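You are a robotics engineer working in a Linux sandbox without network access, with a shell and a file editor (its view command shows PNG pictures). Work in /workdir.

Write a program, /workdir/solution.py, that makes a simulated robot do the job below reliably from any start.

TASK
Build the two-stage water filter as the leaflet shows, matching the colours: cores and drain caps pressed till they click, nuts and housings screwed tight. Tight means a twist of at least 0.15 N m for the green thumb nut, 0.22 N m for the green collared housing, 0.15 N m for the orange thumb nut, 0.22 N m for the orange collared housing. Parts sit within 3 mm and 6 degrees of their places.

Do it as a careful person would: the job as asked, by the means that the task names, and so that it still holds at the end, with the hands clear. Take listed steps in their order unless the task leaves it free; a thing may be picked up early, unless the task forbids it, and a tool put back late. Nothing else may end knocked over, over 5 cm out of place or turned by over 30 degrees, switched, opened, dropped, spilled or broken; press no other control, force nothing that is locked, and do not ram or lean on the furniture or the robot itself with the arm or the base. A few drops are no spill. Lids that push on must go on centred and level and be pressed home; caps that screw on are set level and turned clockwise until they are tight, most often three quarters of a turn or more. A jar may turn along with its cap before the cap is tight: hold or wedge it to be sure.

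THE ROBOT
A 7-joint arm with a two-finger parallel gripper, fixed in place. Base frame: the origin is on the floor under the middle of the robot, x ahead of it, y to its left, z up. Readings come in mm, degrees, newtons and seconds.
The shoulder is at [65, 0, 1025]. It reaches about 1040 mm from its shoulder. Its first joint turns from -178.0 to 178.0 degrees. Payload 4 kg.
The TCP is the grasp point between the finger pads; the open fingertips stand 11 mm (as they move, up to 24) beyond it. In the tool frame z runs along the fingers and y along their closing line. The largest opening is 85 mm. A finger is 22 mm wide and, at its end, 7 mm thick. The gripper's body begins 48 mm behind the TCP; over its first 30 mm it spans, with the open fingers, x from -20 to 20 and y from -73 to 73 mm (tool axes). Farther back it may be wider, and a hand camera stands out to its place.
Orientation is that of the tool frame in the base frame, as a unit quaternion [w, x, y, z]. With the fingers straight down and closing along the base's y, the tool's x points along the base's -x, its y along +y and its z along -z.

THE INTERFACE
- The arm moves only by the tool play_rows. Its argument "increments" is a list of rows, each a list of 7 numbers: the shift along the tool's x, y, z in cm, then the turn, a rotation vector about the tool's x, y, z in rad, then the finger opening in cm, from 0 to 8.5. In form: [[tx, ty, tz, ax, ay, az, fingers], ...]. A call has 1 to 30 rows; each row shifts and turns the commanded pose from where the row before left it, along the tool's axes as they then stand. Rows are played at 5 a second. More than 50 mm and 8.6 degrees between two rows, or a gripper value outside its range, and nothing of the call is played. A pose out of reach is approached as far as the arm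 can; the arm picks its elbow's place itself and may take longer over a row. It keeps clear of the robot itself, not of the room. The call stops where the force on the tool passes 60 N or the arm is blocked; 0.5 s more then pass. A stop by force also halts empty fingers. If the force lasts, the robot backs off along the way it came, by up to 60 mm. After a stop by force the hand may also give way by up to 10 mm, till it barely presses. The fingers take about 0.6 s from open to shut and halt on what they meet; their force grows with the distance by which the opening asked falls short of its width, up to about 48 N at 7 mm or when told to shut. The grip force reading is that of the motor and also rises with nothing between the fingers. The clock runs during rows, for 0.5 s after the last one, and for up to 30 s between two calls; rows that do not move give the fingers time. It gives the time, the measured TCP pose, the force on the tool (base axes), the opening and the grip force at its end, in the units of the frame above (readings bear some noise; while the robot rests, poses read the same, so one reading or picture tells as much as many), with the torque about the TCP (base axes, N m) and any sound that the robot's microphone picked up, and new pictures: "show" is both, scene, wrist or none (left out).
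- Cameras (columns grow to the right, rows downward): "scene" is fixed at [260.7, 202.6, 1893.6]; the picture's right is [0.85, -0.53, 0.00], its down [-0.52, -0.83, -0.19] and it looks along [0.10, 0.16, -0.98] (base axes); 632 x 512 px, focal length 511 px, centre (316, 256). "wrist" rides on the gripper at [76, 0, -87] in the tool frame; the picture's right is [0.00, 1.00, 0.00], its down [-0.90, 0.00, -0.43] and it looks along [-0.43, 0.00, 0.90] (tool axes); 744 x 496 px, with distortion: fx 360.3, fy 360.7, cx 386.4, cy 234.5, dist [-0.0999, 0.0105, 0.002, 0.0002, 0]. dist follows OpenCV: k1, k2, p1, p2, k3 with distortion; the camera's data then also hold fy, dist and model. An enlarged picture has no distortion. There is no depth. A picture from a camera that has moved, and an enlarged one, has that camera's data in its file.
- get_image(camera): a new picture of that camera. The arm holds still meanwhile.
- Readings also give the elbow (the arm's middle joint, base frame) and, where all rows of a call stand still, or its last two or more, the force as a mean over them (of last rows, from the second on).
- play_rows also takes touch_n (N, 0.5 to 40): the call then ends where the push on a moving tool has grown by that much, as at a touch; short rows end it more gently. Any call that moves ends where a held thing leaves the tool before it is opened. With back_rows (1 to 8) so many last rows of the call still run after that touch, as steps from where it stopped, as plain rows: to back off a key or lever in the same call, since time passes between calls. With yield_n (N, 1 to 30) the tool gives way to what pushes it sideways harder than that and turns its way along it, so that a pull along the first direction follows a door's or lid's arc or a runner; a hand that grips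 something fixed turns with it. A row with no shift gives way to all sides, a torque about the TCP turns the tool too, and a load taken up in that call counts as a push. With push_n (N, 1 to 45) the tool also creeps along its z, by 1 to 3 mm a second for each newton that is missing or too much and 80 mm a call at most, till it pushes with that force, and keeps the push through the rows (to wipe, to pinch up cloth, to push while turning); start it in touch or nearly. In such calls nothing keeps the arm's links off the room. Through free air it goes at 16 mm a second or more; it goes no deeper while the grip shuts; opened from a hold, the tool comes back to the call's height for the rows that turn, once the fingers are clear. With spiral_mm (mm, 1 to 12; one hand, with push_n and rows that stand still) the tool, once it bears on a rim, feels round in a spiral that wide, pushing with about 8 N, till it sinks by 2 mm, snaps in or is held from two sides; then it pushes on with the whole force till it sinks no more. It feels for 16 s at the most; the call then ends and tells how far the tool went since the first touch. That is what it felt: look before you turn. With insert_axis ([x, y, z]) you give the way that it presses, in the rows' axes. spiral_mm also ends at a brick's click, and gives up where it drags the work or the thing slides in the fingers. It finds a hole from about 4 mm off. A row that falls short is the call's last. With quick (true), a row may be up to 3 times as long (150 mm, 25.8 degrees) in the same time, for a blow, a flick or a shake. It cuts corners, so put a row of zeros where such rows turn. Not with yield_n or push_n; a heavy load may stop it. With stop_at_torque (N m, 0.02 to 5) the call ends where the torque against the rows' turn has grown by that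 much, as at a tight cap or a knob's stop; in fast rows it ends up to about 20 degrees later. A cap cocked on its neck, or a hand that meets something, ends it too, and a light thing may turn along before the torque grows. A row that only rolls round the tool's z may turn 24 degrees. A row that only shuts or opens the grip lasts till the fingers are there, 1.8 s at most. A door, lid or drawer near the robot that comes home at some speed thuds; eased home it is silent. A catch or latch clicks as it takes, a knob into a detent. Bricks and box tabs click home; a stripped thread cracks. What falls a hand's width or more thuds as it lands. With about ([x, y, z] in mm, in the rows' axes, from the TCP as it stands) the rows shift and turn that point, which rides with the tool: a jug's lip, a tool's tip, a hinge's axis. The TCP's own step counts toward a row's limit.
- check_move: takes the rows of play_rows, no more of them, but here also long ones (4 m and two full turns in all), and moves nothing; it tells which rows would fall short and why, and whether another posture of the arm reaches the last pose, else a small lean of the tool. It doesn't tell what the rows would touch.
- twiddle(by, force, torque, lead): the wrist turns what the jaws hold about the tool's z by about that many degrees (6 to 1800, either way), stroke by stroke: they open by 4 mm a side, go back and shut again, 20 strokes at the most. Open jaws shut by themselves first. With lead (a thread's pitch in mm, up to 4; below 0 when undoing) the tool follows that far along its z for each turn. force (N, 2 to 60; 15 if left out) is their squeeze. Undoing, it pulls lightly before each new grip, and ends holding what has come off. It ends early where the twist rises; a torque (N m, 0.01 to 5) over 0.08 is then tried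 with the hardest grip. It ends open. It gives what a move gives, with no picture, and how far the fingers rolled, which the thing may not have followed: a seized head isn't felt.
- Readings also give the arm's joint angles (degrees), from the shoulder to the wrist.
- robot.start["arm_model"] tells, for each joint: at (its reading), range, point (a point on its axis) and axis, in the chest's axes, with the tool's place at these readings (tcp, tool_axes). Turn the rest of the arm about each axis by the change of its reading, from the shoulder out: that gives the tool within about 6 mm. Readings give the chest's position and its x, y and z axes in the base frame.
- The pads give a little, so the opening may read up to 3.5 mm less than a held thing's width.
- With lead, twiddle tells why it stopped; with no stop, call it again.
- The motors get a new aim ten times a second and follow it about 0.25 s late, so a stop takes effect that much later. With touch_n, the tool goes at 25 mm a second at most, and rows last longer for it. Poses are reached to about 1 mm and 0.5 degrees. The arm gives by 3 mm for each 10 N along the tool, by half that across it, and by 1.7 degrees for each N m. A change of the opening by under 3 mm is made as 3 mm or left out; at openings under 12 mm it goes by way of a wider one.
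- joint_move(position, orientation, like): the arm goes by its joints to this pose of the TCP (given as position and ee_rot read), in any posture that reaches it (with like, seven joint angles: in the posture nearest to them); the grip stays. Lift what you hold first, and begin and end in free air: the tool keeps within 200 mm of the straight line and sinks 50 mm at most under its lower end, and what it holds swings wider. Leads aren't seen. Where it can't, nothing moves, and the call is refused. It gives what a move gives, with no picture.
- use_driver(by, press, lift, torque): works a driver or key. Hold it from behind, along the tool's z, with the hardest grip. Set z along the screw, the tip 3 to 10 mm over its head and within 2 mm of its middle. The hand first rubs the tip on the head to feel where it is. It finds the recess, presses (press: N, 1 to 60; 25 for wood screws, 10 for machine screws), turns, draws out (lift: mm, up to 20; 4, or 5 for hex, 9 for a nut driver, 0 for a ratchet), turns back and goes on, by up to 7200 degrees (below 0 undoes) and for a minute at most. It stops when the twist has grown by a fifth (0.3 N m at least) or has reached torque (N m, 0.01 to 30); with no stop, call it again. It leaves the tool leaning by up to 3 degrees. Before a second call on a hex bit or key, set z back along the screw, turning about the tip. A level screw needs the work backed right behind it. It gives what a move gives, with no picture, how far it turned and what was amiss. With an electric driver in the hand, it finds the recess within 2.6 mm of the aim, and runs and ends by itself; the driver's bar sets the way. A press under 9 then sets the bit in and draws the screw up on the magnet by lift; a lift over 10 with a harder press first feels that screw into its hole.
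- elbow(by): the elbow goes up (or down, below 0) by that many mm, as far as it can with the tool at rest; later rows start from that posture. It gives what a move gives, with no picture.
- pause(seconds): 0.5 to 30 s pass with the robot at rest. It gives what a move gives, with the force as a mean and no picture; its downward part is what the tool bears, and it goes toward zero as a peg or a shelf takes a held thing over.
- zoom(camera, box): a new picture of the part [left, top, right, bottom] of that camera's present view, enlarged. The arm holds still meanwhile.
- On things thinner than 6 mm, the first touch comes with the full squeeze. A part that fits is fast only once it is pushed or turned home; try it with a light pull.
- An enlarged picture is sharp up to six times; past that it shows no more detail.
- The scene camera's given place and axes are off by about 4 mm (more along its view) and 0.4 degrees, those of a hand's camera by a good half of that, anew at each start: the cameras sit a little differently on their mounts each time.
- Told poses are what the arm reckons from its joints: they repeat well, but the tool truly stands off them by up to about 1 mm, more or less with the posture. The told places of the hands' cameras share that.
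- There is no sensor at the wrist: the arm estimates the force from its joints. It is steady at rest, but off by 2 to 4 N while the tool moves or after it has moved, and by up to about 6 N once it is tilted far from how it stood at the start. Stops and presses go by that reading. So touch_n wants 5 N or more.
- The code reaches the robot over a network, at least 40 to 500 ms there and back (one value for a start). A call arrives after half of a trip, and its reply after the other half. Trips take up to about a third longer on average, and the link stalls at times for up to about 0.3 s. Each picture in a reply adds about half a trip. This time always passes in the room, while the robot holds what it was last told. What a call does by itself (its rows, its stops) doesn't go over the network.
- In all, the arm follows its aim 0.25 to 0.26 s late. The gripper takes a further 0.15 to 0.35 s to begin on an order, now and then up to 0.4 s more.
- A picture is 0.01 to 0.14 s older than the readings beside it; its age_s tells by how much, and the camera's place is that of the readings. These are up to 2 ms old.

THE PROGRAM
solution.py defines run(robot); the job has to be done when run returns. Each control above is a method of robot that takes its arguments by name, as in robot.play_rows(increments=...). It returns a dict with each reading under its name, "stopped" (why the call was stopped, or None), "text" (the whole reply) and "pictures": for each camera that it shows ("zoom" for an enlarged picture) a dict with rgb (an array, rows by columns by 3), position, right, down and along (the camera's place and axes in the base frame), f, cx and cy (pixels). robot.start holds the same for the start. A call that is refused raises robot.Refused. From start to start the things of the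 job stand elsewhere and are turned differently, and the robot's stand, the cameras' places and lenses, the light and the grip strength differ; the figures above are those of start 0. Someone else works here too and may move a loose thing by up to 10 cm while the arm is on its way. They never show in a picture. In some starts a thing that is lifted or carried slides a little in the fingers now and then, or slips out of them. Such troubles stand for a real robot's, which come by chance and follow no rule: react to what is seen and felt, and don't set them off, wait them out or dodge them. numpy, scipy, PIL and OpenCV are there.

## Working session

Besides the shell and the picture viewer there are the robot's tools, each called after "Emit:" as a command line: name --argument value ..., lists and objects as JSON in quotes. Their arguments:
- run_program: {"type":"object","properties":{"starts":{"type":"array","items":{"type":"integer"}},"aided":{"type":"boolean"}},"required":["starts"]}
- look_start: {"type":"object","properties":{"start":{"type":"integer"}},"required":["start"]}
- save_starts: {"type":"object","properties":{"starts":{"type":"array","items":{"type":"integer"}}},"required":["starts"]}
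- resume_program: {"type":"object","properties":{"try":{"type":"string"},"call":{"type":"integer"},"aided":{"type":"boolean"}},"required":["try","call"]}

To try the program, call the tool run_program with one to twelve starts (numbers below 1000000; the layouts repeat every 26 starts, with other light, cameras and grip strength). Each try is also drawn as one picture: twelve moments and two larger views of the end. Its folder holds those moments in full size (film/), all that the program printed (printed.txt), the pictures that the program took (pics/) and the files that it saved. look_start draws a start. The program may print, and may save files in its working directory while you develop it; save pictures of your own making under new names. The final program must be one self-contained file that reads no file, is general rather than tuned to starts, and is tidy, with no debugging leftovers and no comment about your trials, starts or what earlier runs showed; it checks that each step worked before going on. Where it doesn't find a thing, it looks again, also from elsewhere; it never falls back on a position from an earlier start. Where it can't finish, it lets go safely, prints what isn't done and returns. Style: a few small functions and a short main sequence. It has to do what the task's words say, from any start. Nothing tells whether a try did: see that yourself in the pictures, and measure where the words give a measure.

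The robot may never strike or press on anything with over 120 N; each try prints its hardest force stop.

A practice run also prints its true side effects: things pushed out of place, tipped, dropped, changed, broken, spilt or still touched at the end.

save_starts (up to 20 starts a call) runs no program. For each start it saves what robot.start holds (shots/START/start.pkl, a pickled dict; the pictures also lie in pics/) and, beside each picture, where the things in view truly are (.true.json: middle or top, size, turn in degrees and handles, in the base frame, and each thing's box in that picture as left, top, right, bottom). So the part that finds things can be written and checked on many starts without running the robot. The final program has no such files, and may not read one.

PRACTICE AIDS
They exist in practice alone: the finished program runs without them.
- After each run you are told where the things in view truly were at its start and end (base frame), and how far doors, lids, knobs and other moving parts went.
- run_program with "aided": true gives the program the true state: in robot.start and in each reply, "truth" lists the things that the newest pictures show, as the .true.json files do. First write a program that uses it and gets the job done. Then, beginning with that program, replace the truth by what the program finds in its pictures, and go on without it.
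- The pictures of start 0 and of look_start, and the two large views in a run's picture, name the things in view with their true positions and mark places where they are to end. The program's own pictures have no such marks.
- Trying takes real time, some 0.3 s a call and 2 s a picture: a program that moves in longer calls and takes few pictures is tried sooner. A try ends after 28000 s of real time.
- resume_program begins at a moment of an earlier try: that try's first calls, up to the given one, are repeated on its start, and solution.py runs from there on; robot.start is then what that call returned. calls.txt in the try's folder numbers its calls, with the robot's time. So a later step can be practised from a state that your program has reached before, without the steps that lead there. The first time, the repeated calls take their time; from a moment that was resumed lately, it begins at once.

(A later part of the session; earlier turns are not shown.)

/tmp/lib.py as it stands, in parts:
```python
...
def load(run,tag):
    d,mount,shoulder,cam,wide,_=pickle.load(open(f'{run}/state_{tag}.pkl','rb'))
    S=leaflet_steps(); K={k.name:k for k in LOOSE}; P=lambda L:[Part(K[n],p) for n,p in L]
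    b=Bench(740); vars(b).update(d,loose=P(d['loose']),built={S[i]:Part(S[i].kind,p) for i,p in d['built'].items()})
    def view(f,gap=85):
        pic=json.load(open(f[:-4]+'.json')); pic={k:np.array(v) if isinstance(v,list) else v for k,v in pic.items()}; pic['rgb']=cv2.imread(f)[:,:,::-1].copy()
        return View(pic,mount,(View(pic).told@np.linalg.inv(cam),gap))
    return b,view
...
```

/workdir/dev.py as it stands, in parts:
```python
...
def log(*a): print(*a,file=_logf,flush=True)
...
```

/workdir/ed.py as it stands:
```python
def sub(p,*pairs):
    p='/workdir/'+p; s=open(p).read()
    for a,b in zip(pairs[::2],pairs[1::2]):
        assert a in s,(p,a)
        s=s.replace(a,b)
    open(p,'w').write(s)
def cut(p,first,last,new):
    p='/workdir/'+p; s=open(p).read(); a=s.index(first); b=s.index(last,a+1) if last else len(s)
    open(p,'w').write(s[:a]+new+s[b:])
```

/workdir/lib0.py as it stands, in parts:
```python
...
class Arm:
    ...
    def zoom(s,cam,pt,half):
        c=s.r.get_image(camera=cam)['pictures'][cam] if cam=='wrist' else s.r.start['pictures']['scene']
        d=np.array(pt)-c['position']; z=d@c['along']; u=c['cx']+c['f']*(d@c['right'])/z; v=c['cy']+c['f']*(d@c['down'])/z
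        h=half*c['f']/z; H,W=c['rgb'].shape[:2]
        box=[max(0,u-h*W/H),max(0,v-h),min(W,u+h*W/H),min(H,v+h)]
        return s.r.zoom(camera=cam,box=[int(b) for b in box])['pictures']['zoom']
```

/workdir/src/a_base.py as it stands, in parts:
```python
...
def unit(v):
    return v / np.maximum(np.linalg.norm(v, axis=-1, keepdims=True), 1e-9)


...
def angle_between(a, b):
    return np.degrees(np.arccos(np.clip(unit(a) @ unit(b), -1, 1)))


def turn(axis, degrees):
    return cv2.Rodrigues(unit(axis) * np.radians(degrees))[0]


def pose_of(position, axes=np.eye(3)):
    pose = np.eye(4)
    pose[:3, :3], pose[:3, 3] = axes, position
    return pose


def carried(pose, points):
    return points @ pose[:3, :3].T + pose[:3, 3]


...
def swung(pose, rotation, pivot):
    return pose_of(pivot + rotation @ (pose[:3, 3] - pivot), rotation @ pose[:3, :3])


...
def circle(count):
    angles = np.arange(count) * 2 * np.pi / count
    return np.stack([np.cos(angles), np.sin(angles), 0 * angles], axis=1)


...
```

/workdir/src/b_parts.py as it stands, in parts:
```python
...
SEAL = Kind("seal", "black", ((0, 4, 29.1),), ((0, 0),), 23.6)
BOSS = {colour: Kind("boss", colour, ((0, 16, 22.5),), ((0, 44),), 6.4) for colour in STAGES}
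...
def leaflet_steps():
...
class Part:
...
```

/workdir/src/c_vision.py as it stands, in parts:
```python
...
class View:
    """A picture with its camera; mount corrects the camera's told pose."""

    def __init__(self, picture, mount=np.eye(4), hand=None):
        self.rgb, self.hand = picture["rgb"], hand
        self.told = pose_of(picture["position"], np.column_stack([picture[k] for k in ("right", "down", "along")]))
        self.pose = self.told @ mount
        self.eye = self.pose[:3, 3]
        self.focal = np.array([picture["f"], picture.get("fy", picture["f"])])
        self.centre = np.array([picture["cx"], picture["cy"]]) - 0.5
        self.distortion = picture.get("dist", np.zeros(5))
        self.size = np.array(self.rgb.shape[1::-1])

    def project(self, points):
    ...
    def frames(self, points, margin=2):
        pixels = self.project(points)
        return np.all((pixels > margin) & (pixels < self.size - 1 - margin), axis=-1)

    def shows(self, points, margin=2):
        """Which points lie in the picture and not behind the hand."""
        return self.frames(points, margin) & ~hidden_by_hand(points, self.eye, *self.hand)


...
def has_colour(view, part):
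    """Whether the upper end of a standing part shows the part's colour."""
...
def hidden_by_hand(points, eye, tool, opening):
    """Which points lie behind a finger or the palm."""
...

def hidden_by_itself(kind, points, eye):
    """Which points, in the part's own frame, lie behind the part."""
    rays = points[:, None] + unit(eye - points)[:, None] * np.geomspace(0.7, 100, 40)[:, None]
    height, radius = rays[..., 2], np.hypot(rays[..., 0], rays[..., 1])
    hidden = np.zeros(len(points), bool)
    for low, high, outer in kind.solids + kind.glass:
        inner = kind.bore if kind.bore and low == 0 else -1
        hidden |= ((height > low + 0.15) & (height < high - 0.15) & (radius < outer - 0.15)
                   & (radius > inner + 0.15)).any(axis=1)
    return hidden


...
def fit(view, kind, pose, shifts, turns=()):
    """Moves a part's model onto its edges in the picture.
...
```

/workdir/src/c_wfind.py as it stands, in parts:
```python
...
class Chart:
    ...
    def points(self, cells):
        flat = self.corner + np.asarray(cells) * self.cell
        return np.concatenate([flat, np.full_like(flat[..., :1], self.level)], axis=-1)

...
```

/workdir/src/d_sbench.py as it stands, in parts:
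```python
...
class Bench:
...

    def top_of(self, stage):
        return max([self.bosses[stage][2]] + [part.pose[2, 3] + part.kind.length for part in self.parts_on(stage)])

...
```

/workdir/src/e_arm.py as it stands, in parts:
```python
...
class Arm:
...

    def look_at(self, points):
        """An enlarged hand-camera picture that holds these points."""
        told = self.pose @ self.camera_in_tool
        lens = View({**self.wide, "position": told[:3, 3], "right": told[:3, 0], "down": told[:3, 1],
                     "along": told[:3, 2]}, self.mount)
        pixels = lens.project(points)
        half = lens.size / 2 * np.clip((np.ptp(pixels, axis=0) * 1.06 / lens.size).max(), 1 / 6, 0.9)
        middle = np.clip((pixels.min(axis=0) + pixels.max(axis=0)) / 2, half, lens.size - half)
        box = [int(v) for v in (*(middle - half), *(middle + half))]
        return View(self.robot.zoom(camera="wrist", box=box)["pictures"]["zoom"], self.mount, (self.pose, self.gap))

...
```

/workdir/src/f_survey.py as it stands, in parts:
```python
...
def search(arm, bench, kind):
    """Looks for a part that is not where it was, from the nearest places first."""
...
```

```bash
cd /workdir; python3 - <<'E'
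from ed import *
sub('src/c_vision.py',
'''    """A picture with its camera; mount corrects the camera's told pose."""

    def __init__(self, picture, mount=np.eye(4), hand=None):
        self.rgb, self.hand = picture["rgb"], hand
''','''    """A picture with its camera; mount corrects the camera's told pose, and screens are parts that hide others."""

    def __init__(self, picture, mount=np.eye(4), hand=None, screens=()):
        self.rgb, self.hand, self.screens = picture["rgb"], hand, screens
''',
'''        """Which points lie in the picture and not behind the hand."""
        return self.frames(points, margin) & ~hidden_by_hand(points, self.eye, *self.hand)
''','''        """Which points lie in the picture, and behind neither the hand nor a screen."""
        shown = self.frames(points, margin) & ~hidden_by_hand(points, self.eye, *self.hand)
        for part in self.screens:
            shown &= ~hidden_by_part(points, self.eye, part.kind, part.pose)
        return shown
''',
'''def hidden_by_itself(kind, points, eye):
    """Which points, in the part's own frame, lie behind the part."""
    rays = points[:, None] + unit(eye - points)[:, None] * np.geomspace(0.7, 100, 40)[:, None]
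''','''def hidden_by_part(points, eye, kind, pose=np.eye(4)):
    """Which points lie behind a part."""
    rays = carried(np.linalg.inv(pose), points[:, None] + unit(eye - points)[:, None] * np.geomspace(0.7, 100, 40)[:, None])
''','hidden_by_itself(kind, points, eye)','hidden_by_part(points, eye, kind)')
sub('src/e_arm.py','def look_at(self, points):','def look_at(self, points, screens=()):',
'''        return View(self.robot.zoom(camera="wrist", box=box)["pictures"]["zoom"], self.mount, (self.pose, self.gap))''',
'''        picture = self.robot.zoom(camera="wrist", box=box)["pictures"]["zoom"]
        return View(picture, self.mount, (self.pose, self.gap), screens)''')
sub('src/d_sbench.py','''    def top_of(self, stage):''','''    def screens(self, step):
        """What stands on a stage besides the step's own part."""
        boss = Part(BOSS[step.stage], pose_of(self.bosses[step.stage] - BOSS[step.stage].length * Z))
        return [boss] + [part for other, part in self.built.items() if other.stage == step.stage and other != step]

    def top_of(self, stage):''')
E
cat >> /tmp/lib.py <<'E'
def checks(run):
    """the zoom pictures of sits calls: (fit number, step index, ctx, gap, result, file)"""
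    L=open(run+'/log.txt').read().split('\n'); out=[]; ctx=''; gap=85; k=-1; rep=0; step=-1
    Fs=sorted(glob.glob(run+'/pics/*zoom.png'),key=lambda f:int(f.split('/')[-1].split('_')[0]))
    for i,l in enumerate(L):
        m=re.search(r' gap ([\d.]+)',l)
        if m: gap=float(m[1])
        if l.startswith('## step'): step=int(l.split()[2])
        if l.startswith(' > '): ctx=l.split()[1]; rep=0
        m=re.match(r'\s+fit (\d+) (\w+ \w+) ',l)
        if m:
            if m[2]=='orange boss' or (ctx=='in_hand' and rep in(1,2)): pass
            else: k+=1
            rep+=1
            if L[i+1].startswith('   sits'): out.append((int(m[1]),step,ctx,gap,'True' in L[i+1],Fs[k]))
    assert k==len(Fs)-1,(run,k,len(Fs))
    return out
E
cat > /tmp/t1.py <<'E'
exec(open('/tmp/lib.py').read())
S=leaflet_steps()
for run in ['runs/031_start2','runs/031_start9','runs/031_start7','runs/031_start12']:
    for n,si,ctx,gap,res,f in checks(run):
        if si>1: continue
        b,view=load(run,'%02d'%si); step=S[si]; v=view(f,gap); v.screens=b.screens(step)
        goal=b.goal(step,9); t=time.time()
        G=[b.goal(step),b.goal(step,4.5),goal]+[swung(goal,turn(a,14),goal[:3,3]) for a in circle(6)]
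        R=[fit(v,SEAL,g,[X,Y,2*Z],[4*X,4*Y]) for g in G]
        k=int(np.argmax([r[1] for r in R])); p,s=R[k]
        print(run[-7:],n,res,'best',k,p[:3,3]-b.goal(step)[:3,3],'tilt %.0f'%angle_between(p[:3,2],Z),'%.2f'%s,'| first %.2f'%R[0][1],'z %.1f'%(R[0][0][2,3]-b.goal(step)[2,3]),'%.1fs'%(time.time()-t))
E
python3 /tmp/t1.py
```

```text
_start2 20 False best 2 [-0.2  0.   9.3] tilt 12 1.00 | first 0.95 z 1.8 0.7s
_start2 21 False best 5 [ 0.4 -0.3  8.5] tilt 17 1.00 | first 0.92 z 0.6 0.6s
_start2 22 True best 2 [-0.3  0.2  9.6] tilt 13 1.00 | first 0.91 z 2.0 0.7s
_start2 26 False best 5 [-0.2  0.3  9.9] tilt 1 1.00 | first 1.00 z 9.6 0.7s
_start2 27 False best 0 [ 0.7 -0.3  8.8] tilt 1 1.00 | first 1.00 z 8.8 0.6s
_start2 28 False best 4 [-0.2  0.2  9. ] tilt 1 0.99 | first 0.99 z 8.6 0.8s
_start2 29 True best 2 [-0.2  0.8  9.3] tilt 2 1.00 | first 1.00 z 8.9 0.7s
_start2 30 False best 0 [-0.   0.8  8.2] tilt 1 1.00 | first 1.00 z 8.2 0.6s
_start2 31 False best 1 [-0.2 -0.3  7.7] tilt 1 1.00 | first 1.00 z 7.3 0.6s
_start2 32 False best 0 [-0.2  0.8  7.6] tilt 0 1.00 | first 1.00 z 7.6 0.6s
_start2 33 True best 2 [-0.2  0.4  8.4] tilt 0 1.00 | first 1.00 z 8.1 0.8s
_start2 34 False best 0 [-0.1  0.8  6.6] tilt 1 1.00 | first 1.00 z 6.6 0.7s
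_start2 35 False best 0 [-0.2 -0.3  5.2] tilt 2 1.00 | first 1.00 z 5.2 1.0s
_start2 36 False best 0 [-0.1  0.6  5.4] tilt 1 1.00 | first 1.00 z 5.4 0.7s
_start2 37 True best 8 [-0.1  0.3  5.9] tilt 1 1.00 | first 1.00 z 5.5 0.7s
_start2 38 False best 0 [0.1 0.5 3.9] tilt 1 1.00 | first 1.00 z 3.9 0.7s
_start2 39 False best 0 [ 0.2 -0.4  3. ] tilt 2 1.00 | first 1.00 z 3.0 0.8s
_start2 40 False best 0 [0.2 0.2 3.2] tilt 1 1.00 | first 1.00 z 3.2 0.7s
_start2 41 False best 6 [0.2 0.3 4. ] tilt 2 1.00 | first 0.99 z 3.3 0.7s
_start2 42 True best 6 [0.2 0.3 3.9] tilt 2 1.00 | first 1.00 z 3.5 0.6s
_start2 43 True best 0 [-0.   0.6  1.6] tilt 2 1.00 | first 1.00 z 1.6 0.6s
_start2 44 True best 0 [0.  0.6 1.7] tilt 3 1.00 | first 1.00 z 1.7 0.6s
_start9 20 True best 1 [0.1 0.5 0.8] tilt 0 1.00 | first 1.00 z 0.7 0.8s
_start9 21 True best 0 [0.1 0.5 0.8] tilt 0 1.00 | first 1.00 z 0.8 0.7s
_start9 25 False best 2 [-0.2 -0.4  9.1] tilt 16 1.00 | first 0.91 z -1.9 0.6s
_start9 26 False best 2 [ 0.  -0.   9.6] tilt 13 1.00 | first 0.92 z 0.8 0.6s
_start9 27 False best 2 [-0.3 -0.3  9.1] tilt 17 1.00 | first 0.84 z 0.0 0.7s
_start9 28 False best 2 [-0.1  0.   9.7] tilt 15 1.00 | first 0.93 z 1.8 0.9s
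_start9 29 False best 2 [0.  0.1 9.8] tilt 16 1.00 | first 0.94 z 2.4 0.9s
_start9 30 True best 3 [ 0.5 -0.7  9.4] tilt 17 1.00 | first 0.54 z -0.1 0.8s
_start9 31 False best 1 [ 0.5 -0.5  8.6] tilt 17 1.00 | first 0.83 z 1.1 0.9s
_start9 32 False best 2 [-0.1 -0.4  8.5] tilt 15 1.00 | first 0.90 z 0.5 0.6s
_start9 33 False best 0 [ 0.1 -0.6  7.9] tilt 16 1.00 | first 1.00 z 7.9 0.6s
_start9 34 False best 2 [-0.   0.1  9.2] tilt 15 1.00 | first 0.94 z 1.2 0.6s
_start9 35 False best 2 [-0.1  0.2  9.2] tilt 16 1.00 | first 0.96 z 2.1 0.6s
_start9 36 True best 1 [ 0.3 -0.5  8.9] tilt 15 1.00 | first 0.57 z 2.2 0.6s
_start9 37 False best 2 [0.4 0.3 8.9] tilt 17 1.00 | first 0.86 z -1.7 0.6s
_start9 38 False best 2 [-0.4 -0.1  8.8] tilt 12 1.00 | first 0.93 z 0.9 0.6s
_start9 39 False best 4 [0.2 0.1 8.4] tilt 16 1.00 | first 0.87 z -1.2 0.6s
_start7 20 True best 0 [ 0.5 -0.   1. ] tilt 1 1.00 | first 1.00 z 1.0 0.6s
_start7 21 True best 0 [ 0.5 -0.   1. ] tilt 1 1.00 | first 1.00 z 1.0 0.6s
_start7 26 False best 6 [-1.5  0.3  7.1] tilt 13 0.48 | first 0.32 z -3.9 0.5s
_start7 27 False best 6 [-1.4  0.4  7.2] tilt 13 0.48 | first 0.33 z -3.9 0.5s
_start7 28 False best 2 [ 1.4 -2.2  8.5] tilt 5 0.60 | first 0.37 z -2.7 0.6s
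_start7 29 False best 1 [ 1.9 -2.5  7.3] tilt 4 0.58 | first 0.35 z -1.2 0.6s
_start7 30 False best 2 [ 1.7 -2.3  7.9] tilt 4 0.59 | first 0.37 z -2.7 0.6s
_start7 31 False best 3 [ 0.9 -1.   7.3] tilt 13 0.56 | first 0.38 z -2.3 0.6s
_start7 32 False best 2 [ 1.9 -3.3  6.7] tilt 4 0.57 | first 0.30 z -1.1 0.6s
_start7 33 False best 4 [ 0.2 -1.4  7.5] tilt 13 0.54 | first 0.26 z -1.4 0.6s
start12 20 False best 4 [0.4 0.1 9.9] tilt 0 1.00 | first 0.99 z 9.7 0.6s
start12 21 True best 2 [ 0.5 -0.2  1.1] tilt 0 1.00 | first 1.00 z 0.7 0.6s
start12 22 True best 0 [ 0.5 -0.3  0.8] tilt 0 0.99 | first 0.99 z 0.8 0.6s
start12 26 False best 0 [-0.  -0.   8.7] tilt 2 1.00 | first 1.00 z 8.7 0.6s
start12 27 True best 0 [ 0.7 -0.   1.9] tilt 2 1.00 | first 1.00 z 1.9 0.6s
start12 28 True best 1 [ 0.7 -0.   2. ] tilt 2 1.00 | first 1.00 z 1.9 0.6s
```

```bash
cd /workdir; cat > /tmp/t1.py <<'E'
exec(open('/tmp/lib.py').read())
S=leaflet_steps()
def locate(view,kind,guesses,across):
    def fitted(g): return Part(kind,*fit(view,kind,g,[across*X,across*Y,2.5*Z],[4*X,4*Y]))
    first=fitted(guesses[0])
    best=max([first]+[fitted(g) for g in guesses[1:]],key=lambda p:p.score)
    best=max([best]+[fitted(pose_of(best.pose[:3,3],turn(a,14))) for a in circle(6)],key=lambda p:p.score)
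    return first,best
import collections; D=collections.defaultdict(list)
for run in sys.argv[1:]:
    for n,si,ctx,gap,res,f in checks(run):
        if si<2: continue
        b,view=load(run,'%02d'%si); step=S[si]; v=view(f,gap); v.screens=b.screens(step)
        top=max(b.top_of(step.stage)-b.goal(step)[2,3],step.loose)
        h0=step.loose if ctx=='is_on_stage' else 0
        a,p=locate(v,step.kind,[b.goal(step,h) for h in [h0,*np.arange(0,min(top,40),6)]],1)
        off=lambda p:p.pose[:3,3]-b.goal(step)[:3,3]
        D[step.kind.form,ctx=='is_on_stage'].append([*off(a)[2:],np.hypot(*off(a)[:2]),a.tilt,a.score*100])
        if not res or a.score<.9 or p.score>a.score+.03: print(run[-7:],n,step.kind.name,ctx[:5],int(gap),res,'first',off(a),'%.0f %.2f'%(a.tilt,a.score),has_colour(v,a),'best',off(p),'%.0f %.2f'%(p.tilt,p.score),has_colour(v,p))
for k,v in D.items(): print(k,len(v),np.min(v,0),np.median(v,0),np.max(v,0))
E
(python3 /tmp/t1.py runs/031_start{2,3,10} > /tmp/a.txt &  python3 /tmp/t1.py runs/031_start{5,8,12} > /tmp/b.txt; wait); cat /tmp/a.txt /tmp/b.txt
```

```text
_start2 97 blue disc in_ha 48 True first [0.  0.6 1.4] 1 0.89 True best [0.  0.6 1.4] 0 0.90 True
_start2 109 green nut is_on 85 False first [-2.3  0.2 13.9] 6 0.22 False best [ 2.6 -1.2 -0.9] 18 0.57 False
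_start2 110 green nut is_on 85 False first [-2.2  0.1 12.7] 2 0.19 False best [ 2.   4.4 -0.6] 15 0.56 False
_start2 124 green housing is_on 85 False first [-6.2  2.2  5.3] 8 0.82 True best [-6.2  2.2  5.3] 8 0.82 True
_start2 125 green housing is_on 85 False first [-6.1  2.2  4.5] 8 0.72 True best [-5.5  1.9  9.3] 9 0.78 True
_start2 127 green housing is_on 85 False first [-6.1  2.2  5.4] 8 0.77 True best [-5.6  1.5  9.5] 8 0.79 True
_start2 128 green housing is_on 85 True first [-6.   2.3  4.8] 8 0.78 True best [-10.3   4.2   5.9] 18 0.80 True
_start2 129 green housing is_on 65 False first [-5.9  2.4  4.5] 7 0.73 True best [-5.3  1.9 10.1] 9 0.76 True
_start2 130 green housing is_on 65 False first [-6.   2.   5.1] 7 0.74 True best [-6.   2.   5.1] 7 0.74 True
_start2 131 green housing is_on 85 False first [-5.7  2.2  5.4] 8 0.78 True best [-5.7  2.2  5.4] 8 0.78 True
_start2 132 green housing is_on 85 False first [-6.2  2.4  5.5] 9 0.73 True best [-5.   2.   8.1] 8 0.77 True
_start2 134 green housing is_on 85 False first [ 2.1 -5.8  4.7] 8 0.71 True best [ 8.3  2.1 31.2] 8 0.80 False
_start2 135 green housing is_on 85 False first [ 2.  -5.9  4.4] 8 0.71 True best [ 8.7  2.5 30.5] 8 0.81 False
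_start3 42 white disc is_on 85 False first [-0.2 -0.1 -3.6] 8 0.78 False best [-0.4 -1.1 -4.9] 10 0.79 False
_start3 72 blue disc in_ha 47 True first [-0.3 -0.6  1.6] 1 0.77 True best [-0.4 -0.3  2. ] 2 0.80 True
_start3 82 blue disc in_ha 48 True first [0.6 0.3 1.9] 2 0.83 True best [0.7 0.6 2.2] 5 0.84 True
_start3 128 red cap is_on 6 True first [-0.5  0.1 -0.2] 1 0.96 True best [-1.7 -0.1 -1.6] 4 1.00 True
start10 31 green core is_on 17 True first [-0.1  0.1  2.3] 0 0.90 True best [-0.1  0.1  2.3] 0 0.90 True
start10 32 green core is_on 17 True first [-0.5 -0.1  1.2] 0 0.90 True best [-0.5 -0.1  1.2] 0 0.90 True
start10 40 white disc is_on 85 False first [-0.5 -0.2 -2.4] 8 0.77 False best [-0.5 -0.3 -1.9] 9 0.83 False
start10 60 blue disc in_ha 48 True first [0.2 0.7 1.4] 1 0.88 True best [0.  0.9 3.8] 15 0.91 True
start10 65 white disc in_ha 48 True first [ 0.3 -0.   0.8] 0 0.83 True best [0.4 0.3 1.1] 3 0.85 True
start10 70 blue disc in_ha 48 True first [0.4 0.9 1.8] 2 0.75 True best [0.5 1.2 2.3] 3 0.76 True
start10 75 black disc in_ha 48 False first [-0.2  0.3  1.9] 8 0.98 True best [-0.2  0.3  1.9] 8 0.98 True
start10 82 blue disc in_ha 48 False first [0.6 0.3 2.7] 4 1.00 True best [0.6 0.3 2.7] 4 1.00 True
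start10 83 blue disc is_on 85 True first [0.2 0.3 1.6] 2 0.86 True best [0.4 0.4 1.9] 3 0.88 True
start10 84 blue disc is_on 85 True first [0.3 0.3 1.7] 2 0.85 True best [0.3 0.3 1.8] 2 0.88 True
('core', True) 12 [ 0.7  0.1  0.2 89.8] [ 1.6  0.3  0.2 91.8] [ 2.3  0.5  0.3 94.4]
('disc', False) 30 [-1.2  0.1  0.2 74.7] [ 0.6  0.6  0.8 97.5] [  2.7   1.9  11.4 100. ]
('nut', True) 14 [-0.4  0.3  0.2 19.1] [  7.2   0.6   0.8 100. ] [ 13.9   2.3   5.6 100. ]
('housing', True) 22 [ 0.5  0.   0.  70.9] [ 5.   0.6  0.4 95.9] [ 7.1  6.6  8.6 99. ]
('cap', True) 12 [-0.4  0.1  0.3 93.2] [ 1.4  0.6  0.7 97.9] [  3.8   0.9   2.6 100. ]
('disc', True) 6 [-3.6  0.3  1.7 77.2] [ 0.4  0.4  2.2 85.4] [ 1.7  0.5  7.8 96.7]
_start5 32 green core is_on 17 True first [-0.1 -0.7  1.5] 0 0.88 True best [-0.1 -0.7  1.5] 0 0.88 True
_start5 58 blue disc in_ha 48 True first [-0.   0.3  1. ] 0 0.87 True best [-0.1  0.2  3.2] 15 0.90 True
_start5 65 blue disc is_on 85 False first [ 0.6  0.5 -9.3] 2 0.90 True best [-0.   0.3 -7.9] 15 0.91 True
_start5 70 blue disc in_ha 48 True first [0.2 0.2 1.5] 3 0.79 True best [0.6 0.5 2.2] 4 0.81 True
_start5 80 blue disc in_ha 48 True first [0.7 0.2 2. ] 3 0.78 True best [0.8 0.5 2.6] 4 0.79 True
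_start5 85 white disc in_ha 48 False first [-0.2 -0.7  2.8] 8 0.96 True best [-0.2 -0.7  2.8] 8 0.96 True
_start5 86 white disc is_on 85 True first [-0.2 -0.5  0.3] 0 0.91 True best [ 0.  -0.2  0.8] 2 0.96 True
_start5 87 white disc is_on 85 True first [-0.1 -0.4  0.5] 0 0.92 True best [ 0.1 -0.2  1. ] 2 0.96 True
_start8 79 blue disc is_on 85 False first [ 0.7  0.9 -8.7] 3 0.93 True best [ 0.5  0.9 -8.9] 3 0.95 True
_start8 84 blue disc in_ha 48 True first [0.4 1.1 2.6] 3 0.87 True best [-0.2  1.   2.1] 4 0.90 True
_start8 89 white disc in_ha 48 False first [-0.   0.2  1.8] 6 1.00 True best [-0.   0.2  1.8] 6 1.00 True
_start8 125 red cap is_on 5 False first [ 0.9 -0.3  3.1] 1 0.97 True best [ 0.9 -0.3  3.1] 1 0.97 True
start12 80 blue disc in_ha 48 True first [0.6 0.4 2.5] 1 0.87 True best [0.3 0.7 2.3] 3 0.88 True
start12 85 white disc in_ha 48 True first [ 0.1 -0.4  2.3] 12 0.89 True best [ 0.  -0.2  0.6] 3 0.96 True
start12 120 red cap is_on 5 False first [ 0.4 -0.6  3.7] 0 0.97 True best [ 0.4 -0.7  3.7] 1 0.97 True
('core', True) 12 [ 0.9  0.   0.2 87.7] [ 1.9  0.4  0.3 92.3] [ 2.8  0.7  0.4 95.4]
('disc', False) 30 [-0.5  0.2  0.2 78.3] [ 0.9  0.6  0.9 97.2] [  2.8   1.8  11.6 100. ]
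('disc', True) 6 [-9.3  0.2  0.3 90.1] [ 0.3  0.5  1.8 92.5] [ 0.5  1.1  3.3 97.3]
('nut', True) 12 [-0.1  0.4  0.3 97.4] [  4.7   0.7   0.9 100. ] [  8.8   1.1   1.3 100. ]
('housing', True) 12 [ 0.9  0.1  0.1 95.9] [ 3.8  0.3  0.2 98.5] [  7.2   0.7   0.6 100. ]
('cap', True) 16 [-0.1  0.1  0.2 96.6] [ 2.9  0.6  0.6 99.5] [  5.2   1.3   1.8 100. ]
```

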